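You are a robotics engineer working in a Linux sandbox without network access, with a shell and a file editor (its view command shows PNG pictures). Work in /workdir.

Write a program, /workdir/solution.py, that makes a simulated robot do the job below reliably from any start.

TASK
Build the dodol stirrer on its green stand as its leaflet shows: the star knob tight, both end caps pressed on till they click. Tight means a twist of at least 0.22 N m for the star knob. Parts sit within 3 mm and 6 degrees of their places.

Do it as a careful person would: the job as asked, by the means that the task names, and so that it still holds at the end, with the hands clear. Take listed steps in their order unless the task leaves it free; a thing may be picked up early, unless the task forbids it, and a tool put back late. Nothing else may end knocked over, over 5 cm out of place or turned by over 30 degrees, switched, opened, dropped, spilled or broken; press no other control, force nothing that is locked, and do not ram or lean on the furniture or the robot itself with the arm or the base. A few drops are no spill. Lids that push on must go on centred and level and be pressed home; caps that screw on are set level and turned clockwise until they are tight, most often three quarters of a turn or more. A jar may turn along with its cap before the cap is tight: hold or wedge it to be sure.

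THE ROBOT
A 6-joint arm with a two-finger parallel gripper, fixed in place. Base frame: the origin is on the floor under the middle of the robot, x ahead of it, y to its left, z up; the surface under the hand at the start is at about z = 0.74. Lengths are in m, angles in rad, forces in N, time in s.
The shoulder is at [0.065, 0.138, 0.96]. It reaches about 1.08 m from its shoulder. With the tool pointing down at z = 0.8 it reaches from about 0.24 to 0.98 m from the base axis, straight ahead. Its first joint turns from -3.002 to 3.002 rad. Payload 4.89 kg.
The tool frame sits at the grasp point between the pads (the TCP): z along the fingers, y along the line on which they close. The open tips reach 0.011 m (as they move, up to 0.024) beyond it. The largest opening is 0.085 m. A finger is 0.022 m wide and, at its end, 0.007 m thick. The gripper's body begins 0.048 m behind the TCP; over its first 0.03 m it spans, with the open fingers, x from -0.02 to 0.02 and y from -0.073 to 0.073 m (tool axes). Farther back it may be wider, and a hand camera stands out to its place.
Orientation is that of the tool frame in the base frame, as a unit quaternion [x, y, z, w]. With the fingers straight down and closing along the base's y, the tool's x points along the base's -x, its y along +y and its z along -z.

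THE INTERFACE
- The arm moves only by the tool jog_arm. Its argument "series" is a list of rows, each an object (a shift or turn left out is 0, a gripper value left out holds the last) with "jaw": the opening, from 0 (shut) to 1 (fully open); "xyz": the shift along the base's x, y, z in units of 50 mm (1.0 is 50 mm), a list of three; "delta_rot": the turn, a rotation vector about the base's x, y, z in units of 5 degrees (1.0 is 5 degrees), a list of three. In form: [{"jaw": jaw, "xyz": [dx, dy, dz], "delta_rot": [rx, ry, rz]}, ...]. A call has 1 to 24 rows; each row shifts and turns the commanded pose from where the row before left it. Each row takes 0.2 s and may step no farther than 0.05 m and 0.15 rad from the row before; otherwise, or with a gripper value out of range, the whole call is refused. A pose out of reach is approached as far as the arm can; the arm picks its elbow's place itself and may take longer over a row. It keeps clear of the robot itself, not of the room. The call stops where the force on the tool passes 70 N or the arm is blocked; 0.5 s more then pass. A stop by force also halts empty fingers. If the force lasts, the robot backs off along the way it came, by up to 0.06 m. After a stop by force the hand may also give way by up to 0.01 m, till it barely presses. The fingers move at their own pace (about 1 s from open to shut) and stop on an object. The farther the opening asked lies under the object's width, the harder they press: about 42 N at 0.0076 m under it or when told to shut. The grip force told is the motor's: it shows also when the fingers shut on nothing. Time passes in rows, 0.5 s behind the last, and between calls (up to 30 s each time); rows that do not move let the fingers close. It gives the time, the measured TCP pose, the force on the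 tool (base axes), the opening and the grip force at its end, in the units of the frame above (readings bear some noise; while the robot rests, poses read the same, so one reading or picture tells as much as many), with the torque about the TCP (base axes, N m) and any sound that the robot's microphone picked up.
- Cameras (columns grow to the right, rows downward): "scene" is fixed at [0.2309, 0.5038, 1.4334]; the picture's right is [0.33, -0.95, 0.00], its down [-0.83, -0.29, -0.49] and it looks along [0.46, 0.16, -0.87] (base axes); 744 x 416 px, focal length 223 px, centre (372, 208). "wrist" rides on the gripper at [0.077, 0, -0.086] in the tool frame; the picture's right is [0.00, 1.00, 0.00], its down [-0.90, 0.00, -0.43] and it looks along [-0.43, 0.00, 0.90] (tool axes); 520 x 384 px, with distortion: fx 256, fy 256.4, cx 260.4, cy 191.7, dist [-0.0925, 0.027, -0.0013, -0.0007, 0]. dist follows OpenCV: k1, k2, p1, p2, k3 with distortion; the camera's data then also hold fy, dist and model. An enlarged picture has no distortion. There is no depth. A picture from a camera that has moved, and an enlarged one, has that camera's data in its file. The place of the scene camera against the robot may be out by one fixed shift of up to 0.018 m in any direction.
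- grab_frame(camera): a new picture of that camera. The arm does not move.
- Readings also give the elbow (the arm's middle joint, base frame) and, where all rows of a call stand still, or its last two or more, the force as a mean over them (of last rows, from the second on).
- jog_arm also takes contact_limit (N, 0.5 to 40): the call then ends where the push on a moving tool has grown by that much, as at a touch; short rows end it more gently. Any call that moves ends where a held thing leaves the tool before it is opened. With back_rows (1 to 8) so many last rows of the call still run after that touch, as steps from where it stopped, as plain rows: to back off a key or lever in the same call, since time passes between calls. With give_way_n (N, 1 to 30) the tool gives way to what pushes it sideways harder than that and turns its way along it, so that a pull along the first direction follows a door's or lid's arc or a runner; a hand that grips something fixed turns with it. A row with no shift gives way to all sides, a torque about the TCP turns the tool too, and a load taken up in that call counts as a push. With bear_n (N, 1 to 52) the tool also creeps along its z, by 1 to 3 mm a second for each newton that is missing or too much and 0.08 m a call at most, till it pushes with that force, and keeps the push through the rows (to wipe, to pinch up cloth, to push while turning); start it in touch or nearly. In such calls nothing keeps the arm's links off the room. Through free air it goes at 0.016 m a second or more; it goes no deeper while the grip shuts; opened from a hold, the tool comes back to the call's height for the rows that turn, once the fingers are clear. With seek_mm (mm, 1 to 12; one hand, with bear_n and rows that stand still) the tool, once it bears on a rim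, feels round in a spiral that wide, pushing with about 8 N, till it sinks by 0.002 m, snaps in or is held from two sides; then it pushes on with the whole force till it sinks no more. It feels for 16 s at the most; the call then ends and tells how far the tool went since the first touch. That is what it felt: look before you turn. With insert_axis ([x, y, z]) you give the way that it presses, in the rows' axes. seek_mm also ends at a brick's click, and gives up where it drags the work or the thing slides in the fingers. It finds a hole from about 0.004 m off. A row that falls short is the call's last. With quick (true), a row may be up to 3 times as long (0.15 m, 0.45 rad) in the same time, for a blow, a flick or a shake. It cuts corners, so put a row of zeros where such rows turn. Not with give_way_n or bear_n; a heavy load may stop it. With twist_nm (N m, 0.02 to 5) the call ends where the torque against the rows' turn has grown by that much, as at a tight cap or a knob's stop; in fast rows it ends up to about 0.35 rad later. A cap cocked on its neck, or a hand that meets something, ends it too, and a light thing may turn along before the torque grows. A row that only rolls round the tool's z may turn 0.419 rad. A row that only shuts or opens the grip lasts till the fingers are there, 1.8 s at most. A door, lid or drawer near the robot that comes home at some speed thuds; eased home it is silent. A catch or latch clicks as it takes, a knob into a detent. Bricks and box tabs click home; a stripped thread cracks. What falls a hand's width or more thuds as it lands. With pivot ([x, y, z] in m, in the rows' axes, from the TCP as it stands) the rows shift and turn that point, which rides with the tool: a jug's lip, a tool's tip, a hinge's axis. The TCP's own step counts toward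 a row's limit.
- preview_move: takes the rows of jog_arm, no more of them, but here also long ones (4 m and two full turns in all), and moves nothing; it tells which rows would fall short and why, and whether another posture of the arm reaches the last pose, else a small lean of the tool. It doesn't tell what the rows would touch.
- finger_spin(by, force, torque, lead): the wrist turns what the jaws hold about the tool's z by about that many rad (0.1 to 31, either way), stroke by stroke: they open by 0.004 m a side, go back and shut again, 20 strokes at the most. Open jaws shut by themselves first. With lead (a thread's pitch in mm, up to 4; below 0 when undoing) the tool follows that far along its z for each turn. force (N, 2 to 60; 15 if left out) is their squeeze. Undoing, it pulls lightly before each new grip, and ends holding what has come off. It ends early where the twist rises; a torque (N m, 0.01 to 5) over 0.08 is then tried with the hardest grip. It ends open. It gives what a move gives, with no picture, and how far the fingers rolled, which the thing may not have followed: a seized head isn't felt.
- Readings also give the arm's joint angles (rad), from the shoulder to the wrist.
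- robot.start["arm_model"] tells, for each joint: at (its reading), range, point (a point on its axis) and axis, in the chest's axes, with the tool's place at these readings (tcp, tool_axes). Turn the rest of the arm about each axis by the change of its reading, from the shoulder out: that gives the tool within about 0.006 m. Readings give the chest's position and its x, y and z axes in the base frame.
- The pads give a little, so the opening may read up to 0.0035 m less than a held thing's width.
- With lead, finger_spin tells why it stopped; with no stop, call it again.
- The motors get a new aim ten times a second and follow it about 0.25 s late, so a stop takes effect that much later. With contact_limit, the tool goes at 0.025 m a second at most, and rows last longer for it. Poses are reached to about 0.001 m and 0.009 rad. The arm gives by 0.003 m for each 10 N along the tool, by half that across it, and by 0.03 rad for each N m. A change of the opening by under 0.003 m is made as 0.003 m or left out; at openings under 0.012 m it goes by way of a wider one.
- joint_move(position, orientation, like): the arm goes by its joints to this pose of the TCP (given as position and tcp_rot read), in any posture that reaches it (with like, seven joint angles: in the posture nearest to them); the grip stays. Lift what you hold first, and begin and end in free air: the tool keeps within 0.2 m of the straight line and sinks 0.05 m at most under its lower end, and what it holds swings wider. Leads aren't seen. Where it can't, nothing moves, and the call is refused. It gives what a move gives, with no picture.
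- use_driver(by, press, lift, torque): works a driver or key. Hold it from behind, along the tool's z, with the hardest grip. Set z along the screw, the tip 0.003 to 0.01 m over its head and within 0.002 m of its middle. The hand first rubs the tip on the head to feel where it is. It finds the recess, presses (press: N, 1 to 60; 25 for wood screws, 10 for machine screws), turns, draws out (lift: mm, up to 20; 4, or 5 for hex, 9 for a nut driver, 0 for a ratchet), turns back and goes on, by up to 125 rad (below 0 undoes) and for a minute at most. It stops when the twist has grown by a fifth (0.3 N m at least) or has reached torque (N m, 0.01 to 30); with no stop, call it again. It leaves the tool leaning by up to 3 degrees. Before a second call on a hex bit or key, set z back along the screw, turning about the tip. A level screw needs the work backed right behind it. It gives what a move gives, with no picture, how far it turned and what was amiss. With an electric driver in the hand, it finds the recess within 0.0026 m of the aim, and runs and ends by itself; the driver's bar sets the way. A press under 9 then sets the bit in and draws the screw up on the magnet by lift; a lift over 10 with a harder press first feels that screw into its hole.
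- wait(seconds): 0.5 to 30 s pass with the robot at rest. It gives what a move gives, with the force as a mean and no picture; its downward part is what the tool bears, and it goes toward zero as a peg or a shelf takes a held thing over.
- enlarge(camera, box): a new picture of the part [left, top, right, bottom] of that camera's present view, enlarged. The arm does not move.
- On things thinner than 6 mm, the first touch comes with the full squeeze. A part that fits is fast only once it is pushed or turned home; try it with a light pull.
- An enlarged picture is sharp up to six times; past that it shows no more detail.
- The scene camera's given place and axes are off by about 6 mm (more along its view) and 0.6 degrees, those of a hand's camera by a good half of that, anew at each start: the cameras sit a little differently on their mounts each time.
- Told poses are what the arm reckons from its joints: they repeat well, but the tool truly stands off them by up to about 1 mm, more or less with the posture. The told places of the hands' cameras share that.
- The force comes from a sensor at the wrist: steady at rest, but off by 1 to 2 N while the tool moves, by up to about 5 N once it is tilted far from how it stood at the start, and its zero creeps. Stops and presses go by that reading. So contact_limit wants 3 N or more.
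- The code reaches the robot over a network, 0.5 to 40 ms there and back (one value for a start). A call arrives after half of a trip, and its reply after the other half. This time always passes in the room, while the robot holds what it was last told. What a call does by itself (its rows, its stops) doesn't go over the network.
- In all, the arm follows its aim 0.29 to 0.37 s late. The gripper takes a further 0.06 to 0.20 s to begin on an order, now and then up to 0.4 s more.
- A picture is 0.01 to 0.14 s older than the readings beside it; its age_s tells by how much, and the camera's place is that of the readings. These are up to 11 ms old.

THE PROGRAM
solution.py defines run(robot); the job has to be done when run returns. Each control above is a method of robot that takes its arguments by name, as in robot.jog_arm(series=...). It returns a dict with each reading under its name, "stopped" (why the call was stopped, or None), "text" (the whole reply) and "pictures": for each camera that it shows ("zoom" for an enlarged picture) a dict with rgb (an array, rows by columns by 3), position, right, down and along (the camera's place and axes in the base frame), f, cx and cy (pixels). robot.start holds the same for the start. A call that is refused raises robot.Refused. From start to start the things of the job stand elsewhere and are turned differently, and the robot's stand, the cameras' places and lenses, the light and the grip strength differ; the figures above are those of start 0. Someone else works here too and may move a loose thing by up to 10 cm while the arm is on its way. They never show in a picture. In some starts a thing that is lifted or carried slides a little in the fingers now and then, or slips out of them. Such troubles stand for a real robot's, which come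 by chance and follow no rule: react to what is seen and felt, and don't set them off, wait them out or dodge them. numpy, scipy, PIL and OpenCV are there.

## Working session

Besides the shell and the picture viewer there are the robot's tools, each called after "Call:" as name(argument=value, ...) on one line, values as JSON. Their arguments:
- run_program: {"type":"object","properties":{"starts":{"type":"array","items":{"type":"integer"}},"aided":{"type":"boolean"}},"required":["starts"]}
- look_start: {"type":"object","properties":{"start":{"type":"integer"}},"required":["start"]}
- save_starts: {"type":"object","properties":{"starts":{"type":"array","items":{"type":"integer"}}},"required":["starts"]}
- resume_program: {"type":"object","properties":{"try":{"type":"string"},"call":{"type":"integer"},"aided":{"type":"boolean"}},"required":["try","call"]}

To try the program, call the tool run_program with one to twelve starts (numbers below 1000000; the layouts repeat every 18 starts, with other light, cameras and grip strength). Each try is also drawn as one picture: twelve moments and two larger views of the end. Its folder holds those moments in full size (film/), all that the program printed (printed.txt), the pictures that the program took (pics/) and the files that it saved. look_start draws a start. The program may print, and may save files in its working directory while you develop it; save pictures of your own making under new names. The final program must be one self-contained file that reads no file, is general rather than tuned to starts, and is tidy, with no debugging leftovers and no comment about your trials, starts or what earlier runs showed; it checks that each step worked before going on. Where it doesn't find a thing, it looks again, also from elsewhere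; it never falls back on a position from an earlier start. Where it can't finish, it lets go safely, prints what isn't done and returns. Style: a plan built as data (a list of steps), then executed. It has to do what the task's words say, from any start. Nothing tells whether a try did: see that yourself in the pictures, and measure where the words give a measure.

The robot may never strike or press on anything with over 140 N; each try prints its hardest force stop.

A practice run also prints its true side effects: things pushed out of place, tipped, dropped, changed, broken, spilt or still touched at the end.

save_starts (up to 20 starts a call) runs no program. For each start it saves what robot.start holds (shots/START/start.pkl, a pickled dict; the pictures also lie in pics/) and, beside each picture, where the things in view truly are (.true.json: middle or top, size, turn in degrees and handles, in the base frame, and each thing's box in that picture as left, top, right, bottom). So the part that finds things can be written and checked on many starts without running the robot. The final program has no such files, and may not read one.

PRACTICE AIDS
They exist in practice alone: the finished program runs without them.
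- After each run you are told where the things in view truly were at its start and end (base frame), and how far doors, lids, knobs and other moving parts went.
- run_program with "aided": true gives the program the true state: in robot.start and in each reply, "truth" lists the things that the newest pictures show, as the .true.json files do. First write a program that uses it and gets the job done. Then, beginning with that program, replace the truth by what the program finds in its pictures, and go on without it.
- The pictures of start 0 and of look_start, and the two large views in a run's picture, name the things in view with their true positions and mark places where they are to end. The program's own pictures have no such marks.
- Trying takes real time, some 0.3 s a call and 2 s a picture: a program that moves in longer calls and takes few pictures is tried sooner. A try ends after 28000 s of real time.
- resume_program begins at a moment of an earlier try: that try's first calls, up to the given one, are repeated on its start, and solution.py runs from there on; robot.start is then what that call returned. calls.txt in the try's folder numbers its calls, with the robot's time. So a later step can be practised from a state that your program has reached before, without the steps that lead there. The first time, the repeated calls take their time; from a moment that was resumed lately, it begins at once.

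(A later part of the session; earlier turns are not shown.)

```bash
cd /workdir/dev; cat p2_parts.py
```

```text
from p1_geometry import *  # DEV


# ---------------------------------------------------------------- the things of the job (sizes in mm)
# Every frame has its origin on the underside, on the axis about which the thing is fitted, and z up.

TABLE_Z = 0.74
AXLE_X, STUD_X, DOWEL_X = 61.0, 142.0, 170.0
SLOT_X = 48.0
HOLDERS = [shift(-85 * MM, y * MM, 10 * MM) for y in (140, 95, 50)]


class Kind:
    """A type of thing: its shape, the colour of its painted solids and how often it repeats about z (0: round)."""

    def __init__(self, name, colour, fold, painted, bare=(), weight_at=None):
        self.name, self.colour, self.fold = name, colour, fold
        self.shape = Shape(*painted, *bare, centred=fold != 1)
        self.spots = Shape(*painted).scatter(160)
        self.weight_at = np.array(weight_at) * MM if weight_at else self.shape.middle * EZ


def cogs(count, root, waist, tip, widths):
    flank = np.c_[[root, waist, tip], np.array(widths) / 2]
    tooth = np.r_[flank * [1, -1], flank[::-1]]
    return np.concatenate([tooth @ spin(2 * np.pi * k / count)[:2, :2].T for k in range(count)])


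def star(r):
    return (r + 1.6 * np.cos(np.pi * np.arange(36) / 3))[:, None] * circle(1, 36)


def make_stand():
    bolts = [prism(circle(7.5, 6), 10, 15, at=shift(45 + x, y), seen=False) for x, y in rectangle(262, 172)]
    return Kind('stand', 'green', 1, [
        block(290, 200, 0, 10, 2.5, at=shift(45)),
        lathe([(92.1, 10), (92.1, 21.8), (83.7, 21.8), (80.7, 18.7), (80.7, 10)], 48),
        block(56, 44, 7, 105, 2.5, at=shift(154))], [
        lathe([(4, 105), (4, 130), (3, 131.2), (0, 131.2)], at=shift(STUD_X)),
        lathe([(3.8, 105), (3.8, 116), (2.4, 118), (0, 118)], at=shift(DOWEL_X)), *bolts])


def make_board():
    holders = [tube(rectangle(45, 8), rectangle(54.6, 17.6), 8, 58, at=shift(*H[:2, 3] / MM)) for H in HOLDERS]
    peg = lathe([(4.8, 8), (4.8, 32), (3, 34), (0, 34)], 12, at=shift(40, 95))
    return Kind('parts board', 'wood', 1, [block(250, 360, 0, 8)], [*holders, peg])


def make_leaflet():
    lean = pose(rot([-29.5 * DEG, 0, 0]))
    return Kind('leaflet', 'white', 1, [block(424, 2, 0, 304, at=lean)], [block(424, 45, 0, 264, at=shift(0, 173))])


def pan_handles():
    bends = [(-27, 100, 64), (-24.5, 124, 64), (-18, 130, 64), (18, 130, 64), (24.5, 124, 64), (27, 100, 64)]
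    return [rod(np.multiply(a, side), np.multiply(b, side), 3.5) for side in ([1, 1, 1], [1, -1, 1]) for a, b in zip(bends, bends[1:])]


def pan_bowl():
    return lathe([(0, 0), (78, 0), (79.8, 2), (79.8, 7), (104.1, 72), (101.1, 72), (76.1, 5), (0, 5)], 48, crease=50 * DEG)


def make_pan():
    return Kind('pan', 'grey', 2, [pan_bowl()], [lathe([(5, 5), (5, 32), (2.8, 34.2), (0, 34.2)]), *pan_handles()])


def shaft_top():
    return [loft([(rectangle(8.4, 8.4), 115), (rectangle(8.4, 8.4), 135.2), (rectangle(6.5, 6.5), 137)]),
            lathe([(2.9, 137), (2.9, 145), (1.9, 146), (0, 146)], 16)]


def make_shaft():
    solids = [lathe([(5.3, 30), (5.3, 2), (7.3, 0), (11, 0), (11, 50), (6, 50), (6, 86), (15, 86), (15, 89.8),
                     (6, 89.8), (6, 115), (0, 115)], 16), *shaft_top()]
    for k in range(3):
        spoke, rim = spin(k * 120 * DEG), rectangle(54.3, 18.3)
        solids += [Solid([(rectangle(44, 7.5), 44), (rim, 44), (rim, 50), (rectangle(46.2, 10), 50),
                          (rectangle(44, 7.5), 44)], at=spoke @ shift(SLOT_X)),
                   block(12, 12, 44, 50, at=spoke @ shift(15))]
    return Kind('paddle shaft', 'mirror', 3, solids, weight_at=(0, 0, 55))


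def make_paddle():
    blade = loft([(rectangle(38, 2), 0), (rectangle(42, 6), 5), (rectangle(42, 6), 48)], crease=15 * DEG)
    return Kind('paddle', 'brown', 2, [blade, block(50, 16, 48, 64, 1.5)], weight_at=(0, 0, 41))


def make_arm():
    return Kind('gear arm', 'green', 1, [
        block(206, 44, 0, 13.4, at=shift(79)), lathe([(9.8, 13.4), (9.8, 24.8), (0, 24.8)], at=shift(AXLE_X))], [
        mouth(circle(11), 13.4), mouth(circle(4.15), 13.4, at=shift(STUD_X)), mouth(circle(4.15), 13.4, at=shift(DOWEL_X)),
        lathe([(4, 24.8), (4, 82), (2.9, 83), (2.9, 91), (1.9, 92), (0, 92)], 16, at=shift(AXLE_X))], weight_at=(78, 0, 9))


def make_knob():
    head = loft([(star(18.3), 14.5), (star(18.3), 24.2), (star(17.5), 26.2), (star(15.5), 27)], crease=50 * DEG)
    return Kind('star knob', 'black', 6, [lathe([(4.4, 12), (4.4, 0), (10, 0), (10, 14.5)]), head], weight_at=(0, 0, 17))


def make_bush():
    profile = [(6.3, 1.3), (7.5, 0), (9, 0), (10.5, 1.5), (10.5, 13), (16, 13), (16, 23), (6.3, 23), (6.3, 1.3)]
    return Kind('brass bush', 'yellow', 0, [lathe(profile)], weight_at=(0, 0, 14.5))


def make_large_gear():
    return Kind('large gear', 'white', 4, [
        prism(cogs(28, 38.2, 42, 44.6, (4.8, 3.8, 1.5)), 0, 8.2), lathe([(38.4, 8.2), (38.4, 10), (0, 10)], 48),
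        tube(rectangle(8.8, 8.8), rectangle(26.9, 26.9), 10, 22)], weight_at=(0, 0, 6))


def make_small_gear():
    return Kind('small gear', 'red', 4, [
        prism(cogs(12, 14.2, 18, 20.7, (3.85, 3.8, 1.45)), 1.5, 10), lathe([(5.5, 1.5), (5.5, 0), (14.2, 0), (14.2, 1.5)]),
        lathe([(12, 10), (12, 44), (0, 44)]), block(14.1, 14.1, 44, 58)], [mouth(circle(4.5), 58)], weight_at=(0, 0, 21))


def make_crank():
    grip = lathe([(7.4, 7.5), (9.2, 19), (10.4, 35.5), (9.1, 46.3), (6.8, 48), (0, 48)], 16, at=shift(54.2), crease=80 * DEG)
    return Kind('crank', 'brown', 1, [grip], [
        tube(rectangle(14.5, 14.5), rectangle(26.9, 26.9), 0, 13.6), block(52, 17.8, 0, 7.5, 1.5, at=shift(38))], weight_at=(27, 0, 9))


def make_cap(colour):
    profile = [(0, 10), (3, 10), (3, 1.2), (4.2, 0), (8.9, 0), (9, 13), (8.6, 14.5), (7.5, 15.6), (6, 16), (0, 16)]
    return Kind(colour + ' end cap', colour, 0, [lathe(profile, crease=35 * DEG)])


STAND, BOARD, LEAFLET, PAN, SHAFT, PADDLE = make_stand(), make_board(), make_leaflet(), make_pan(), make_shaft(), make_paddle()
ARM, KNOB, BUSH, LARGE, SMALL, CRANK = make_arm(), make_knob(), make_bush(), make_large_gear(), make_small_gear(), make_crank()
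YELLOW, BLUE = make_cap('yellow'), make_cap('blue')
HANDLES = Kind('handles of the pan', 'mirror', 2, pan_handles())
SQUARE = Kind('square of the shaft', 'mirror', 4, shaft_top())
CAP_HOLE = Kind('hole of a cap', 'mirror', 0, [Solid([(circle(3), 3), (circle(3), 1.2), (circle(4.2), 0), (circle(4.3), 0)])])


# ---------------------------------------------------------------- the hand and the arm

FULL_OPENING = 85 * MM
CAMERA = pose(np.array([[0, 1, 0], [-0.9027, 0, -0.4303], [-0.4303, 0, 0.9027]]).T, (0.077, 0, -0.086))


def tip_reach(opening):
    """How far the fingertips stand beyond the TCP: they swing on links."""
    return np.sqrt((57.1 * MM) ** 2 - (opening / 2 - 5.1 * MM) ** 2) - 32 * MM


class Hand:
    """The gripper at one opening as boxes (pose, half sizes) in the tool frame."""
    _made = {}

    @classmethod
    def at(cls, opening):
        key = round(opening / MM)
        if key not in cls._made:
            cls._made[key] = cls(key)
        return cls._made[key]

    def __init__(self, opening):
        h, tip = opening / 2, tip_reach(opening * MM) / MM
        elbow = np.interp(opening, [0, 45, 85], [53, 59, 61]), np.interp(opening, [0, 45, 85], [-62, -75, -86])
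        knuckle, heel = (h + 7.6, tip - 45.5), (h + 25.5, tip - 50.5)
        pad = self._box((-11, 11), (h, h + 7), (tip - 37.5, tip))
        finger = [self._box((-8, 8), (h + 6, h + 13.5), (tip - 41, tip - 6)), self._link(knuckle, heel, 6.5, 15),
                  self._link(heel, elbow, 7, 15), self._link((12.7, -77.5), knuckle, 6, 19.5), self._link((30, -84), elbow, 7, 7)]
        body = [self._box((-18, 18), (-23, 23), (-70, -48)), self._box((-18, 18), (-41, 41), (-101, -66)),
                self._box((-56, -30), (-28, 28), (-120, -82)), self._box((36, 72), (-7, 7), (-126, -102)),
                (pose(CAMERA[:3, :3], (81, 0, -99)), np.full(3, 13.5))]
        body += [(spin(k * 45 * DEG, (0, 0, -160)), np.array([39, 17, 60])) for k in range(4)]
        mirror = spin(np.pi)
        self.pads = self._scaled([pad, (mirror @ pad[0], pad[1])])
        self.fingers = self._scaled(finger + [(mirror @ T, half) for T, half in finger])
        self.body = self._scaled(body)
        self.boxes = self.pads + self.fingers + self.body
        self.tip = tip * MM
        self._into = np.concatenate([inv(T)[:3] for T, _ in self.boxes], dtype=np.float32)
        self._halves = np.concatenate([half for _, half in self.boxes], dtype=np.float32)[:, None]
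        self.tip_points = self._skin(self.pads + [self.fingers[0], self.fingers[5]], 3.7 * MM, tip * MM - 24 * MM)
        self.back_points = np.r_[self._skin(self.pads + self.fingers, 9 * MM, -1, tip * MM - 22 * MM), self._skin(self.body, 14 * MM, -1)]
        self.extremes = np.r_[self._skin(self.pads, 20 * MM, tip * MM - MM), self._skin(self.fingers[2::5] + self.body[2:5], 1, -1)]
        self.faces = np.concatenate([apply(T, block(*2 * (half[:2] / MM + 0.7), -half[2] / MM - 0.7, half[2] / MM + 0.7).faces)
                                     for T, half in self.pads + self.fingers + self.body[:2]])

    @staticmethod
    def _box(*spans):
        return pose(None, np.mean(spans, 1)), np.ptp(spans, axis=1) / 2

    @staticmethod
    def _link(a, b, radius, half_width):
        way = np.subtract(b, a)
        turn = rot([np.arctan2(way[1], way[0]), 0, 0])
        return pose(turn, (0, *np.add(a, b) / 2)), np.array([half_width, np.hypot(*way) / 2 + 0.8 * radius, radius])

    @staticmethod
    def _scaled(boxes):
        return [(pose(T[:3, :3], T[:3, 3] * MM), half * MM) for T, half in boxes]

    @staticmethod
    def _skin(boxes, spacing, z_from, z_to=1.0):
        points = []
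        for T, half in boxes:
            grid = np.stack(np.meshgrid(*(np.linspace(-s, s, int(2 * s / spacing) + 2) for s in half)), -1).reshape(-1, 3)
            points.append(apply(T, grid[(np.abs(grid) > half - 1e-9).any(1)]))
        points = np.concatenate(points)
        return points[(points[:, 2] >= z_from) & (points[:, 2] <= z_to)]

    def touches(self, points, margin):
        """Whether one of the points, given in the tool frame, lies within a margin of the hand."""
        near = points[points[:, 2] < self.tip + margin].T.astype(np.float32)
        inside = np.abs(self._into[:, :3] @ near + self._into[:, 3:]) < self._halves + np.float32(margin)
        return (inside[0::3] & inside[1::3] & inside[2::3]).any()


class Arm:
    """Kinematics of the arm in its elbow-up posture; the lengths come from the robot's own model."""

    def __init__(self, start):
        model = start['arm_model']
        points, axes = np.array(model['point']), np.array(model['axis'])
        self.limits = np.delete(np.array(model['range']), 2, 0)
        self.base = points[0] + start['chest position']
        flat = lambda v: np.linalg.norm(v - (v @ axes[1]) * axes[1])
        self.upper, self.fore = flat(points[3] - points[1]), flat(points[4] - points[3])
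        self.side = (points[5] - points[0]) @ axes[1]
        self.wrist = -(points[6] - points[5]) @ axes[5]
        self.tool = (np.array(model['tcp']) - points[5]) @ axes[6]

    def joints(self, T, margin=0.06):
        """Joint angles for a tool pose, or None if it is out of easy reach."""
        axis = T[:3, 2]
        centre = T[:3, 3] - self.tool * axis - self.base
        radius = np.hypot(centre[0], centre[1])
        if radius < 0.22:
            return None
        q1 = np.arctan2(centre[1], centre[0]) - np.arcsin(self.side / radius)
        out, side = bearing(q1), bearing(q1 + np.pi / 2)
        if abs(axis @ side) > 0.94:
            return None
        link = unit(np.cross(axis, side))
        end = centre - self.wrist * link
        x, z = end @ out, end[2]
        cosine = (x * x + z * z - self.upper ** 2 - self.fore ** 2) / (2 * self.upper * self.fore)
        if not -0.85 < cosine < np.cos(0.1 + 2 * margin):
            return None
        q3 = np.arccos(cosine)
        q2 = np.arctan2(x, z) - np.arctan2(self.fore * np.sin(q3), self.upper + self.fore * cosine)
        q4 = q2 + q3 - np.arctan2(-link[2], link @ out)
        q = np.array([q1, q2, q3, q4, np.arccos(axis @ side), np.arctan2(np.cross(T[:3, 0], link) @ axis, -link @ T[:3, 0])])
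        within = (q > self.limits[:, 0] + margin).all() and (q < self.limits[:, 1] - margin).all()
        return q if within and q4 > -0.5 else None

    def chain(self, q):
        out, side = bearing(q[0]), bearing(q[0] + np.pi / 2)
        lean = lambda a: np.sin(a) * out + np.cos(a) * EZ
        elbow = self.base + self.upper * lean(q[1])
        end = elbow + self.fore * lean(q[1] + q[2])
        link = lean(q[1] + q[2] - q[3] + np.pi / 2)
        axis = np.cos(q[4]) * side - np.sin(q[4]) * np.cross(link, side)
        return side, elbow, end, link, axis

    def tool_pose(self, q):
        side, _, end, link, axis = self.chain(q)
        x = -np.cos(q[5]) * link - np.sin(q[5]) * np.cross(axis, link)
        return pose(np.array([x, np.cross(axis, x), axis]).T, end + self.side * side + self.wrist * link + self.tool * axis)

    def balls(self, q):
        """Centres and radii of balls that wrap the links."""
        side, elbow, end, link, axis = self.chain(q)
        corner = end + self.side * side
        centre = corner + self.wrist * link
        runs = [(self.base + 0.138 * side, elbow + 0.138 * side, 0.056, 6), (elbow + 0.14 * side, elbow + 0.01 * side, 0.062, 3),
                (elbow + 0.007 * side, end + 0.007 * side, 0.043, 9), (end - 0.018 * side, corner, 0.043, 4),
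                (corner - 0.015 * link, centre + 0.01 * link, 0.043, 4), (centre - 0.025 * axis, centre + 0.09 * axis, 0.043, 4)]
        return (np.concatenate([np.linspace(a, b, n) for a, b, _, n in runs]),
                np.concatenate([np.full(n, r) for _, _, r, n in runs]))

    def faces(self, q, opening):
        """Faces that stand for the arm and the hand where they hide things from a camera."""
        ball = lathe([(0, -1), (0.85, -0.7), (1.15, 0), (0.85, 0.7), (0, 1)], 6).faces / MM
        hand = [apply(self.tool_pose(q) @ T, block(*2 * half[:2] / MM, -half[2] / MM, half[2] / MM).faces) for T, half in Hand.at(opening).boxes]
        return np.concatenate(hand + [centre + radius * ball for centre, radius in zip(*self.balls(q))])
```

```bash
cd /workdir/dev; cat p5_room.py p6_motion.py
```

```text
from p4_search import *  # DEV


# ---------------------------------------------------------------- what stands on the table

UNSEEN_HEIGHT = 0.17
GRAIN = 0.05 * MM


class Thing:
    def __init__(self, kind, T, views=()):
        self.kind, self.T, self.views = kind, T, list(views)
        self.fitted = self.level = self.sure = False
        self.score, self.mishaps = 0.0, 0
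        self._relief = None, None

    @property
    def loose(self):
        return not self.fitted and self.kind not in (STAND, BOARD, LEAFLET)

    @property
    def middle(self):
        return apply(self.T, self.kind.shape.middle)

    @property
    def faces(self):
        return apply(self.T, self.kind.shape.faces)

    def relief(self, grid):
        """The thing's top as a patch of the room's height map: (first cell, heights)."""
        placed = grid @ self.T
        if not np.array_equal(placed, self._relief[0]):
            self._relief = placed, top_heights(apply(placed, self.kind.shape.faces) / MM)
        return self._relief[1]


def top_heights(faces):
    first = np.floor(faces[..., :2].min((0, 1))).astype(int) - 1
    faces = faces - np.r_[first, 0]
    heights = np.zeros(np.ceil(faces[..., :2].max((0, 1))).astype(int)[::-1] + 2, np.float32)
    normals = unit(np.cross(faces[:, 1] - faces[:, 0], faces[:, 2] - faces[:, 0]))
    for face, normal in zip(faces[normals[:, 2] > 0.01], normals[normals[:, 2] > 0.01]):
        low, high = np.floor(face.min(0)).astype(int), np.ceil(face.max(0)).astype(int) + 1
        patch = heights[low[1]:high[1], low[0]:high[0]]
        mask = cv2.fillConvexPoly(np.zeros(patch.shape, np.uint8), (16 * (face[:, :2] - low[:2])).astype(np.int32), 1, shift=4)
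        x, y = np.arange(low[0], high[0]) - face[0, 0], np.arange(low[1], high[1])[:, None] - face[0, 1]
        plane = face[0, 2] - (normal[0] * x + normal[1] * y) / normal[2]
        np.maximum(patch, mask * np.clip(plane, face[:, 2].min(), face[:, 2].max()), out=patch)
    return first, (heights * (MM / GRAIN)).astype(np.int16)


class Room:
    """The table and its things. The table's frame is the stand's: x towards the side wall, y towards the back wall.

    Until they are seen, the walls are taken to be close and the whole table to be covered with tall things.
    """

    def __init__(self, stand, things):
        self.stand, self.things = stand, things
        self.side, self.back, self.front = 0.51, 0.33, -0.38
        self.unseen_height = UNSEEN_HEIGHT

    @property
    def frame(self):
        return spin(heading(self.stand.T), (*self.stand.T[:2, 3], TABLE_Z))

    def all(self, kind):
        return [thing for thing in self.things if thing.kind is kind]

    def one(self, kind):
        return self.all(kind)[0]

    def but(self, *things):
        return [thing for thing in self.things if thing not in things]

    def holders(self):
        """The poses of paddles that stand in the board's holders."""
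        return [board.T @ H for board in self.all(BOARD) for H in HOLDERS]

    def faces_round(self, thing):
        return self.faces_near(thing.middle, thing.kind.shape.radius, [thing])

    def faces_near(self, point, radius, without=()):
        """The faces of the things that could hide something near a point."""
        near = [thing.faces for thing in self.things
                if thing not in without and np.linalg.norm(thing.middle - point) < radius + thing.kind.shape.radius + 0.1]
        return np.concatenate(near + [np.zeros((0, 3, 3))])


class Space:
    """Tells how much room some things leave around the hand and the arm: a height map, widened by several margins (mm)."""
    MARGINS = (1, 2, 4, 7, 12)
    CORNER, CELLS = (-0.75, -0.6), (1100, 1450)
    BALL = sphere(44)[sphere(44)[:, 2] < 0.15]

    def __init__(self, room, things, arm=None, unseen_height=0.0):
        self.room, self.arm = room, arm
        self.grid = inv(room.frame @ shift(*self.CORNER))
        self.heights = np.zeros(self.CELLS, np.int16)
        self.heights[int((-0.4 - self.CORNER[1]) / MM):] = unseen_height / GRAIN
        if unseen_height and not room.all(LEAFLET):
            self.heights[int((0.15 - self.CORNER[1]) / MM):] = 0.28 / GRAIN
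        for thing in things:
            (x, y), patch = thing.relief(self.grid)
            cells = self.heights[max(y, 0):max(y + patch.shape[0], 0), max(x, 0):max(x + patch.shape[1], 0)]
            np.maximum(cells, patch[max(-y, 0):, max(-x, 0):][:cells.shape[0], :cells.shape[1]], out=cells)

    def widened(self):
        maps = [self.heights]
        for more, form in zip(np.diff((0, *self.MARGINS)), (cv2.MORPH_CROSS, cv2.MORPH_RECT) + (cv2.MORPH_ELLIPSE,) * 3):
            maps.append(cv2.dilate(maps[-1], cv2.getStructuringElement(form, (2 * int(more) + 1,) * 2)))
        return [heights.ravel() for heights in maps[1:]]

    def cells(self, points):
        at = apply(self.grid / MM, points)
        x, y = (np.clip(at[..., k] + 0.5, 0, self.CELLS[1 - k] - 1).astype(int) for k in (0, 1))
        return y * self.CELLS[1] + x, at

    def ground(self, points):
        return self.heights.ravel()[self.cells(points)[0]] * GRAIN + TABLE_Z

    def gap(self, points, above=0.0):
        """The margin in mm that the points keep sideways from everything that reaches up to `above` mm under them."""
        cells, at = self.cells(points)
        wall = min((self.room.side - self.CORNER[0]) / MM - at[:, 0].max(), (self.room.back - self.CORNER[1]) / MM - at[:, 1].max())
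        levels = (at[:, 2] - above) * (MM / GRAIN)
        for margin, heights in zip(self.MARGINS[::-1], self.widened[::-1]):
            touching = levels <= heights[cells]
            if not touching.any():
                return min(margin, wall - 2)
            cells, levels = cells[touching], levels[touching]
        return min(0, wall - 2)

    def hand_gap(self, T, opening, above=0.8):
        hand = Hand.at(opening)
        tips = self.gap(apply(T, hand.tip_points), above)
        return tips if tips <= 0 else min(tips, self.gap(apply(T, hand.back_points), above + 3))

    def arm_gap(self, q):
        centres, radii = self.arm.balls(q)
        return self.gap((centres[:, None] + (radii[:, None, None] + 2 * MM) * self.BALL).reshape(-1, 3), 8)
from p5b_find import *  # DEV


# ---------------------------------------------------------------- moving and looking

class Trouble(Exception):
    """Something didn't go as planned."""


class Slipped(Trouble):
    """The held thing has left the fingers."""


class Driver:
    """The robot's controls in terms of poses."""
    STEP, TURN = 0.045, 0.13
    GIVE = np.array([0.15, 0.15, 0.3]) * MM     # for each newton along the tool's axes

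    def __init__(self, robot):
        self.robot = robot
        self.arm = Arm(robot.start)
        self.reply = robot.start
        self.sounds = []
        self.cameras = {'wrist': Camera(), 'scene': Camera(0.3)}
        self.lenses = robot.start['pictures']
        self.scene = View(self.lenses['scene'], self.cameras['scene'])
        self.camera_in_hand = inv(self.tool) @ View(self.lenses['wrist'], None).told

    @property
    def tool(self):
        return pose(Rotation.from_quat(self.reply['tcp_rot']).as_matrix(), self.reply['position'])

    @property
    def joints(self):
        return np.delete(self.reply['joint angles'], 2)

    @property
    def width(self):
        return self.reply['grip_width']

    @property
    def force(self):
        return np.array(self.reply.get('mean force', self.reply['wrist_force']))

    def call(self, control, **arguments):
        """Uses a control that moves the robot; gives the reason if it was stopped."""
        try:
            self.reply = getattr(self.robot, control)(**arguments)
        except self.robot.Refused as refusal:
            raise Trouble(f'the robot refused a move ({refusal})')
        self.sounds += re.findall(r'\w+', str(self.reply.get('heard', '')))
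        if 'left the tool' in (self.reply['stopped'] or ''):
            raise Slipped('a part slipped in the fingers')
        return self.reply['stopped']

    def follow(self, poses, opening=None, **options):
        """Goes through the poses, a row for each; gives the reason if it was stopped."""
        poses = [self.tool, *poses]
        rows = [{'xyz': ((B[:3, 3] - A[:3, 3]) / 0.05).tolist(), 'delta_rot': (rotvec(B @ inv(A)) / (5 * DEG)).tolist()}
                for A, B in zip(poses, poses[1:])]
        if opening is not None:
            rows[0]['jaw'] = float(np.clip(opening / FULL_OPENING, 0, 1))
        for k in range(0, len(rows), 24):
            stopped = self.call('jog_arm', series=rows[k:k + 24], **options)
            if stopped:
                return stopped
        return None

    def line(self, A, B, step=STEP):
        count = int(max(np.linalg.norm(B[:3, 3] - A[:3, 3]) / step, angle_between(A, B) / self.TURN * self.STEP / step)) + 1
        return [between(A, B, k / count) for k in range(1, count + 1)]

    def straight(self, T, step=STEP, **options):
        return self.follow(self.line(self.tool, T, step), **options)

    def set_jaws(self, opening):
        self.follow([self.tool], opening)

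    def feel(self, by=np.zeros(3)):
        """Shifts the hand's aim a little and gives the force at rest there."""
        self.follow([moved(self.tool, by)] * 4)
        return self.force

    def bear(self, poses, push):
        """Goes through the poses while pushing straight down."""
        return self.follow(poses, bear_n=push, insert_axis=[0, 0, -1])

    def relax(self, free):
        """Yields to the force on the tool till it reads as it did in free air."""
        push = self.force - free
        for _ in range(3):
            if np.linalg.norm(push) < 2:
                break
            axes = self.tool[:3, :3]
            push = self.feel(0.85 * axes @ (self.GIVE * (push @ axes))) - free

    def sweep(self, corners):
        """Joint angles along a path through the corners, no more than a row apart."""
        path = []
        for a, b in zip(corners, corners[1:]):
            fine = [self.arm.tool_pose(q) for q in np.linspace(a, b, 5)]
            rows = max(max(np.linalg.norm(B[:3, 3] - A[:3, 3]) / self.STEP, angle_between(A, B) / self.TURN)
                       for A, B in zip(fine, fine[1:]))
            path += list(np.linspace(a, b, int(4 * rows) + 2)[1:]) if rows > 1e-3 else []
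        return path

    def route(self, goal, gap):
        """A path of joint angles that keeps the best margin; `gap` tells the margin at a set of angles.

        It may begin and end with a rise, and in between it may draw the arm in and swing it aside.
        """
        start = self.joints
        raised = lambda q: [q] + [high for high in (self.arm.joints(moved(self.arm.tool_pose(q), rise * EZ), 0.0) for rise in (0.08, 0.17))
                                  if high is not None]
        drawn_in = lambda q, s: q + s * np.r_[0, np.array([-0.2, 1.75, 1.55, np.pi / 2]) - q[1:5], 0]
        ways = []
        for A, B in itertools.product(raised(start), raised(goal)):
            ways += [[start, A, drawn_in(A, a), drawn_in(B, b), B, goal] for a, b in itertools.product((0, 0.3, 1), repeat=2)]
            ways += [[start, A, *(drawn_in(q, 1) + turn * np.eye(6)[0] for q in (A, B)), B, goal] for turn in (0.3, 0.6)]
        ways.sort(key=lambda way: np.abs(np.diff(way, axis=0) * [1, 1, 1, 0.4, 0.4, 0.3]).max(1).sum())
        gap_at = functools.cache(lambda q: gap(np.array(q)))

        @functools.cache
        def least(a, b, ends):
            """The smallest margin on a leg; near the given ends, which may be tight themselves, less counts as enough."""
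            path = self.sweep([np.array(a), np.array(b)])
            checks = path + [(p + q) / 2 for p, q in zip([np.array(a)] + path, path)]
            margin = 12
            for q in checks[::-1]:
                there = gap_at(tuple(q))
                if there < min(gap_at(end) + slope * np.abs(q - end).max() for end, slope in ends) - 1:
                    margin = min(margin, there)
                if margin < 3:
                    break
            return margin

        for wanted in (11, 3):
            for way in ways:
                q = [tuple(corner) for corner in way]
                ends = [((q[0], 0),), *[((q[1], 100), (q[4], 100))] * 3, ((q[5], 0),)]
                if all(least(a, b, near) >= wanted for a, b, near in zip(q, q[1:], ends)):
                    return self.sweep(way)
        return None

    def travel(self, T, space, load=None, opening=None):
        """Goes to a pose in free air, if there is a way; `load` holds the points of a held thing in the tool frame."""
        def gap(q):
            tool = self.arm.tool_pose(q)
            gaps = [space.arm_gap(q), *(space.hand_gap(tool, o, 10) for o in openings)]
            return min(gaps if load is None else gaps + [space.gap(apply(tool, load), 10)])

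        openings = {self.width} if opening is None else {self.width, opening}
        goal = self.arm.joints(T, 0.0)
        path = None if goal is None else self.route(goal, gap)
        if path is None:
            return False
        poses = [self.arm.tool_pose(q) for q in path[:-1]] + [T]
        poses = [B for A, C in zip([self.tool] + poses, poses) for B in self.line(A, C, 1.08 * self.STEP)]
        stopped = self.follow(poses, opening)
        if stopped:
            raise Trouble(stopped)
        return True

    def eye(self, camera, tool=None):
        if camera == 'scene':
            return self.scene
        lens = self.lenses[camera]
        told = (self.tool if tool is None else tool) @ self.camera_in_hand
        return Eye(told, lens['f'], *lens['rgb'].shape[1::-1], (lens['cx'], lens['cy']), self.cameras[camera])

    def hand_in_view(self):
        """The gripper's faces in the frame of the hand's camera."""
        return apply(inv(self.camera_in_hand @ self.cameras['wrist'].mount), Hand.at(max(self.width, 0)).faces)

    def enlarge(self, camera, box):
        picture = self.robot.enlarge(camera=camera, box=[int(round(edge)) for edge in box])['pictures']['zoom']
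        return self._view(camera, picture)

    def _view(self, camera, picture):
        view = View(picture, self.cameras[camera])
        if camera == 'wrist':
            view.tool = view.told @ inv(self.camera_in_hand)
            self.reply = dict(self.reply, position=view.tool[:3, 3], tcp_rot=Rotation.from_matrix(view.tool[:3, :3]).as_quat())
            view.hidden = self.hand_in_view()
        else:
            view.hidden = apply(inv(view.camera), self.arm.faces(self.joints, max(self.width, 0)))
        return view

    def close_up(self, camera, points):
        """An enlarged picture that takes in the points, as far as the camera sees them."""
        eye = self.eye(camera)
        size = np.array([eye.width, eye.height])
        pixels = np.clip(eye.project(points), 0, size)
        low, high = pixels.min(0), pixels.max(0)
        span = size * np.clip(((high - low) / size).max(), 1 / 6, 1)
        corner = np.clip((low + high - span) / 2, 0, size - span)
        return self.enlarge(camera, np.r_[corner, corner + span])

    def panorama(self, camera, box, zoom):
        """One sharp picture of a large part of a camera's view, joined from enlarged ones."""
        eye = self.eye(camera)
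        size = np.array([eye.width, eye.height])
        low, high, span = np.maximum(box[:2], 0), np.minimum(box[2:], size), size / zoom
        high = np.maximum(high, np.minimum(low + span, size))
        low = np.minimum(low, high - span)
        counts = np.ceil((high - low - 5) / (span - 5) - 0.01).astype(int)
        corners = itertools.product(*(np.linspace(low[k], high[k] - span[k], counts[k]) for k in (0, 1)))
        tiles = [self.enlarge(camera, np.r_[corner, corner + span]) for corner in corners]
        return self._view(camera, joined(tiles))


def joined(tiles):
    """One picture from overlapping ones of the same camera, evened out in brightness."""
    f = np.mean([tile.f for tile in tiles])
    size = np.array([tiles[0].width, tiles[0].height])
    first = np.min([-tile.centre * f / tile.f for tile in tiles], 0)
    extent = tuple((np.max([(size - tile.centre) * f / tile.f for tile in tiles], 0) - first).astype(int))
    feather = cv2.distanceTransform(np.pad(np.ones(size[::-1] - 2, np.uint8), 1), cv2.DIST_L1, 3)
    total, weight = np.zeros((*extent[::-1], 3), np.float32), np.zeros(extent[::-1], np.float32)
    for tile in tiles:
        warp = np.c_[f / tile.f * np.eye(2), -first - tile.centre * f / tile.f]
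        share, rgb = cv2.warpAffine(feather, warp, extent), cv2.warpAffine(tile.rgb, warp, extent).astype(np.float32)
        both = (share > 1) & (weight > 1)
        if both.sum() > 200:
            rgb *= np.median(total[both] / weight[both, None] / (rgb[both] + 0.5), axis=0)
        total += share[..., None] * rgb
        weight += share
    columns = np.flatnonzero((weight > 0).mean(0) > 0.85)[2:-2]
    rows = np.flatnonzero((weight[:, columns] > 0).mean(1) > 0.98)
    rgb = (total / np.maximum(weight, 1e-6)[..., None])[rows[0]:rows[-1], columns[0]:columns[-1]]
    right, down, along, position = tiles[0].told[:3].T
    return {'rgb': np.clip(rgb, 0, 255).astype(np.uint8), 'f': f, 'cx': 0.5 - first[0] - columns[0], 'cy': 0.5 - first[1] - rows[0],
            'right': right, 'down': down, 'along': along, 'position': position}


def tool_facing(azimuth, pitch):
    """The tool's axes when its camera side faces away from an azimuth and its fingers are raised towards it."""
    y = bearing(azimuth + np.pi / 2)
    z = np.sin(pitch) * bearing(azimuth) - np.cos(pitch) * EZ
    return np.array([np.cross(y, z), y, z]).T


def viewpoint(target, distance, azimuth, pitch, above_axis=14 * DEG):
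    """The tool pose from which the hand's camera has a target in the part of its picture that the fingers leave free."""
    R = tool_facing(azimuth, pitch)
    ray = R @ CAMERA[:3, :3] @ [0, -np.sin(above_axis), np.cos(above_axis)]
    return pose(R, target - distance * ray - R @ CAMERA[:3, 3])
```

```bash
cd /workdir/dev; cat p7_grips.py
```

```text
from p6_motion import *  # DEV


# ---------------------------------------------------------------- choosing grips

def across(middle, width, face, headings, depths, cost=0.0, asides=(0,)):
    """Pinches whose closing line is level when the thing stands upright.

    `face` is the height and breadth of what the pads touch (no breadth: a round side). The fingertips pass its middle by
    one of the depths, the pads being set aside by one of the asides. Sizes are in mm, headings in degrees.
    """
    return [(np.array(middle), bearing(h * DEG), -EZ, width, face, depths, asides, cost) for h in headings]


def endways(middle, width, face, depths, cost, asides=(0,)):
    """A pinch whose closing line is the thing's axis."""
    return [(np.array(middle), EZ, EX, width, face, depths, asides, cost)]


JAW_CLEARANCE = 8 * MM
ASIDES = (0, -3.5, 3.5, -7, 7)
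CAP_PINCHES = across((0, 0, 7.5), 18, (12, 0), [0], (-0.3, 1, 3, 5.5), 0, ASIDES) + endways((0, 0, 8), 16, (14, 14), (3, 7), 2)
PINCHES = {
    PAN: across((0, 0, 20), 10, (22, 0), range(0, 180, 15), (7, 12)),
    SHAFT: across((0, 0, 101), 12, (24, 0), range(0, 360, 15), (5, 10))
    + across((0, 0, 67), 12, (30, 0), range(0, 360, 15), (5, 10), 0.3) + across((0, 0, 106), 12, (18, 0), range(0, 360, 15), (4,), 1)
    + across((0, 0, 16), 22, (26, 0), range(0, 360, 15), (7,), 2),
    PADDLE: across((0, 0, 56), 16, (14, 20), [90], (3, 6)) + across((0, 0, 56), 50, (14, 14), [0], (1, 3.5, 6, 9), 0.6, ASIDES)
    + across((0, 0, 36), 42, (20, 4), [0], (1, 2.5, 4, 6), 1.5, ASIDES) + endways((0, 5.5, 56), 16, (16, 4), (1.7,), 2)
    + [pinch for x in (-21, 21) for pinch in endways((x, 5.5, 56), 16, (7, 5), (0.9, 1.4), 2.5, (-5, 0, 5))],
    ARM: [pinch for x, cost in ((87, 0), (98, 0.3), (110, 1), (33, 2))
          for pinch in across((x, 0, 6.5), 44, (12, 20), [90], (0, 2.5, 5), cost)]
    + across((AXLE_X, 0, 64), 8, (24, 0), range(0, 180, 30), (13,), 3) + endways((100, 0, 6.5), 13, (20, 20), (12,), 3),
    KNOB: across((0, 0, 20), 39, (10, 12), [0, 30], (1, 4, 7), 0, ASIDES) + endways((0, 0, 13.5), 27, (16, 16), (4, 8), 2),
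    BUSH: across((0, 0, 18), 31.6, (9, 0), [0], (1.5, 4, 7), 0, ASIDES) + across((0, 0, 6.5), 21, (10, 0), [0], (0, 2, 4), 1, ASIDES)
    + endways((0, 0, 11.5), 23, (16, 16), (4, 8), 2),
    LARGE: across((0, 0, 16), 26.9, (11, 20), [0], (0, 2.5, 4.6)) + endways((30, 0, 5), 10, (14, 14), (7,), 3),
    SMALL: across((0, 0, 51), 14.1, (13, 13), [0], (2.5, 5.4)) + across((0, 0, 33), 24, (20, 0), range(0, 90, 15), (4, 10), 0.2)
    + across((0, 0, 5.7), 41, (8, 4), [0, 30, 60], (4,), 3),
    CRANK: across((0, 0, 7), 26.9, (12, 20), [90], (0, 3, 5.5)) + across((28, 0, 4), 17.8, (6, 20), [90], (0.5, 2.7, 6), 1.5)
    + across((54.2, 0, 36), 20.6, (16, 0), range(0, 180, 30), (0.5, 4, 9), 3),
    YELLOW: CAP_PINCHES, BLUE: CAP_PINCHES,
}


class Grip:
    """A way to hold a kind: the tool's pose in the thing's frame, the width between the pads and what speaks against it."""

    def __init__(self, kind, T, width, cost):
        self.kind, self.T, self.width, self.cost = kind, T, width, cost
        self.slant = np.arccos(np.clip(-T[2, 2], -1, 1))

    def clear(self, opening, back=np.zeros(3)):
        """Whether the hand, drawn back by a shift in the thing's frame, keeps off the thing."""
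        points = apply(inv(moved(self.T, back)), self.kind.shape.cloud(max(1.5 * MM, self.kind.shape.radius / 30)))
        return not Hand.at(opening).touches(points, 0.7 * MM)

    def fits(self):
        return self.clear(self.width + 3 * MM) and self.clear(self.width + 9 * MM)


@functools.cache
def grips(kind):
    """All the grips of a kind. The less of their face the pads cover, the more a grip costs."""
    found = []
    grid = np.stack(np.meshgrid(*[np.linspace(-0.5, 0.5, 9)] * 2), -1).reshape(-1, 2)
    for middle, axis, down, width, face, depths, asides, cost in PINCHES[kind]:
        touched = (grid * face) @ [down, np.cross(axis, down)]
        angles = np.arange(-24, 24) * 7.5 * DEG if kind.fold or down[2] else [0]
        signs = (1,) if kind.fold % 2 == 0 and down[2] and kind is not SHAFT else (1, -1)
        for angle, sign, depth, aside in itertools.product(angles, signs, depths, asides):
            y, z = sign * axis, rot(angle * axis) @ down
            x = np.cross(y, z)
            inside = np.minimum(depth - touched @ z, 11 - np.abs(touched @ x - aside))
            share = np.clip(inside / 2.5, 0, 1).mean()
            if share > 0.25:
                T = pose(np.array([x, y, z]).T, (middle + aside * x + depth * z) * MM - tip_reach(width * MM) * z)
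                found.append(Grip(kind, T, width * MM, cost + 4 * (1 - share) ** 2 + 0.06 * abs(aside)))
    return found


@functools.cache
def grip_table(kind):
    return [np.array([getattr(grip, name) for grip in grips(kind)]) for name in ('T', 'width', 'slant', 'cost')]


def twins(kind, T):
    """The poses that put a thing in the same place. The shaft's square tells its three arms apart."""
    if kind.fold == 0 and tilt(T) > 2 * DEG:
        T = T @ spin(np.arctan2(T[2, 1], T[2, 0]))
    count = 1 if kind is SHAFT else kind.fold or 24
    return [T @ spin(2 * np.pi * k / count) for k in range(count)]


def way_out(tool):
    """The steepest direction in which the pads slide off what they hold."""
    return unit(EZ - tool[2, 1] * tool[:3, 1])


def awkwardness(rise):
    """What speaks against a hand whose axes rise by so much: leaning fingers, and one finger lower than the other."""
    lean, slope = np.arccos(np.clip(-rise[..., 2], -1, 1)), np.abs(rise[..., 1])
    return np.where((lean < 70 * DEG) & (slope < 0.65), 0.5 * (lean / (45 * DEG)) ** 2 + 2 * slope ** 2, np.inf)


def jaw_room(space, tool, width):
    """How wide to open round a thing at a tool pose, narrowly where room is short: (cost, opening)."""
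    best = np.inf, width + JAW_CLEARANCE
    shut = space.hand_gap(tool, width)
    poses = [tool] if abs(tool[2, 1]) < 0.05 else [tool, moved(tool, 25 * MM * way_out(tool))]
    for clearance, cost in ((JAW_CLEARANCE, 0), (JAW_CLEARANCE / 2, 1.5)):
        if shut >= 1 and cost + 2.5 / shut < best[0]:
            gap = min(shut, *(space.hand_gap(T, width + clearance) for T in poses))
            best = min(best, (cost + 2.5 / gap if gap >= 1 else np.inf, width + clearance))
    return best


def strain(space, tool, width):
    """What speaks against closing or opening the hand at a pose; infinite where it can't be done."""
    cost = awkwardness(tool[2, :3])
    if cost < np.inf:
        cost = cost + jaw_room(space, tool, width)[0]
    if cost == np.inf:
        return np.inf
    low, high = space.arm.joints(tool), space.arm.joints(moved(tool, 0.09 * EZ))
    room = 0 if low is None or high is None else min(space.arm_gap(low), space.arm_gap(high))
    if room < 2:
        return np.inf
    return cost + 4 / room - 0.5 + 0.004 * low[5] ** 4 + 0.1 / high[2] ** 2


class Place:
    """A pose in which a thing may be taken or left, with what each grip costs there.

    The thing may be let go above it by `drop`; `slant_cost` speaks against grips that are not along its axis.
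    `entry` is the depth of the opening that it has to go down there.
    """

    def __init__(self, kind, T, space, cost=0.0, drop=0.0, slant_cost=0.0, entry=0.0):
        self.kind, self.T, self.space, self.step = kind, T, space, None
        self.cost, self.drop, self.slant_cost, self.entry = cost, drop, slant_cost, entry
        self.twins = np.array(twins(kind, moved(T, drop * EZ)))
        self.known = {}

    def bounds(self):
        """The least that each grip can cost with each twin, judged by the hand's lean and its outermost points alone."""
        poses, widths, slants, _ = grip_table(self.kind)
        rise = np.einsum('tj,gjk->gtk', self.twins[:, 2, :3], poses[:, :3, :3])
        bounds = awkwardness(rise) + self.slant_cost * (slants[:, None] / (45 * DEG)) ** 2
        for width in np.unique(widths):
            g, t = np.nonzero(np.isfinite(bounds) & (widths == width)[:, None])
            tools = self.twins[t] @ poses[g]
            points = Hand.at(width).extremes @ tools[:, :3, :3].transpose(0, 2, 1) + tools[:, None, :3, 3]
            sunk = (points[..., 2] < self.space.ground(points) + 0.5 * MM).any(1)
            bounds[g[sunk], t[sunk]] = np.inf
        return bounds

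    def hold(self, number):
        """The cost of a grip here, and the twin of the thing's pose that it goes with."""
        if number not in self.known:
            self.known[number] = self.best_twin(grips(self.kind)[number], self.twins[np.isfinite(self.bounds[number])])
        return self.known[number]

    def best_twin(self, grip, poses):
        for cost, k in sorted((strain(self.space, T @ grip.T, grip.width), k) for k, T in enumerate(poses)):
            back = poses[k][:3, :3].T @ way_out(poses[k] @ grip.T)
            if cost < np.inf and all(grip.clear(grip.width + JAW_CLEARANCE, way * MM * back) for way in (10, 30)):
                return cost + self.slant_cost * (grip.slant / (45 * DEG)) ** 2, poses[k]
        return np.inf, None


def hop(start, end, limit=np.inf):
    """The cheapest grip that serves at two places: (cost, number of the grip). A poor grip counts double for fitting."""
    best = limit, None
    if limit > end.cost:
        own, last = grip_table(start.kind)[3] * (2 if end.step else 1) + end.cost, end.bounds.min(1)
        least = own + start.bounds.min(1) + last
        for number in np.argsort(least):
            if least[number] + 0.3 >= best[0]:
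                break
            if grips(start.kind)[number].fits and own[number] + start.hold(number)[0] + last[number] < best[0]:
                best = min(best, (own[number] + start.hold(number)[0] + end.hold(number)[0], number), key=lambda option: option[0])
    return (np.inf, None) if best[1] is None else best


def ease(thing, space):
    """The cost of the best grip on a thing where it lies."""
    place = Place(thing.kind, thing.T, space)
    return hop(place, place)[0]


def free_spots(space, room, radius, count):
    """Places on the bare table with the most room round them and within easy reach."""
    points = table_grid(room.frame, (-0.45, room.side - 0.02), (room.front, 0.1))
    bare = np.pad(space.ground(points) < TABLE_Z + 0.5 * MM, 1)
    around = 3 * MM * cv2.distanceTransform(bare.astype(np.uint8), cv2.DIST_L2, 5)[1:-1, 1:-1]
    reach = np.linalg.norm((points - space.arm.base)[..., :2], axis=-1)
    merit = np.minimum(around - radius, 0.09) - 0.3 * np.maximum(np.abs(reach - 0.58) - 0.08, 0)
    merit -= 0.04 * np.linalg.norm(points - room.frame[:3, 3], axis=-1)
    merit[around < radius + 15 * MM] = -np.inf
    spots = []
    while len(spots) < count and merit.max() > -np.inf:
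        spots.append(points.reshape(-1, 3)[merit.argmax()])
        merit[np.linalg.norm(points - spots[-1], axis=-1) < 0.15] = -np.inf
    return spots


def steadiness(kind, R):
    """How far a kind that rests in an attitude may be tipped before it falls over."""
    points = (kind.shape.corners - kind.weight_at) @ R.T
    feet = points[points[:, 2] < points[:, 2].min() + 0.3 * MM, :2]
    return np.arctan2(-ConvexHull(feet, qhull_options='QJ').equations[:, 2].max(), -points[:, 2].min())


def lying_attitudes(kind, now):
    """The ways in which a kind may be laid down, the more upright first: the steady ones and the one nearest to a pose."""
    likeness_to_now = lambda R: max(twin[2, :3] @ R[2] for twin in (now @ spin(2 * np.pi * k / (kind.fold or 24)) for k in range(kind.fold or 24)))
    nearest = max(rests(kind), key=likeness_to_now)
    return [R for R in rests(kind)[1:] if R is nearest or steadiness(kind, R) > 4.5 * DEG and R[2, 2] > -0.7]


def resting_places(kind, space, spots, R):
    """Places where a thing may wait on the table in an attitude."""
    places, lying = [], R[2, 2] < 0.99
    drops = (0,) if kind not in (YELLOW, BLUE, KNOB, BUSH) else (0, 3) if lying else (0, 3, 6)
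    count = 8 if lying else 1 if kind.fold in (0, 6) else 4
    period = 2 * np.pi / (1 if lying or kind is SHAFT else kind.fold or 1)
    for (rank, spot), k, drop in itertools.product(enumerate(spots), range(count), drops):
        turn = spin(k * period / count)[:3, :3] @ R
        T = pose(turn, spot - turn @ kind.shape.middle)
        T[2, 3] += TABLE_Z - apply(T, kind.shape.corners)[:, 2].min()
        places.append(Place(kind, T, space, 0.2 * rank + (0.6 if lying else 0.15) * drop, drop * MM))
    return places


def way_to(start, goals, stages, toll):
    """The first hop on the cheapest way to one of the goals: (cost, number of the grip, place).

    `stages` makes the lists of places to change grip at, the better sort first; each change costs the toll.
    """
    def cheapest(place, ends, limit=np.inf):
        best = np.inf, None, None
        for end, further in ends:
            cost, number = hop(place, end, min(limit, best[0]) - further)
            best = min(best, (cost + further, number, end), key=lambda option: option[0])
        return best

    ends = [(goal, 0.0) for goal in goals]
    best = cheapest(start, ends)
    for rank, stage in enumerate(stages):
        if best[0] > (rank + 1) * (toll + 1):
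            onward = [(place, toll + cheapest(place, ends, best[0] - toll)[0]) for place in stage()]
            onward = sorted((end for end in onward if end[1] < np.inf), key=lambda end: end[1])
            best = min(best, cheapest(start, onward, best[0]), key=lambda option: option[0])
            ends = ends + onward[:6]
    return best
```

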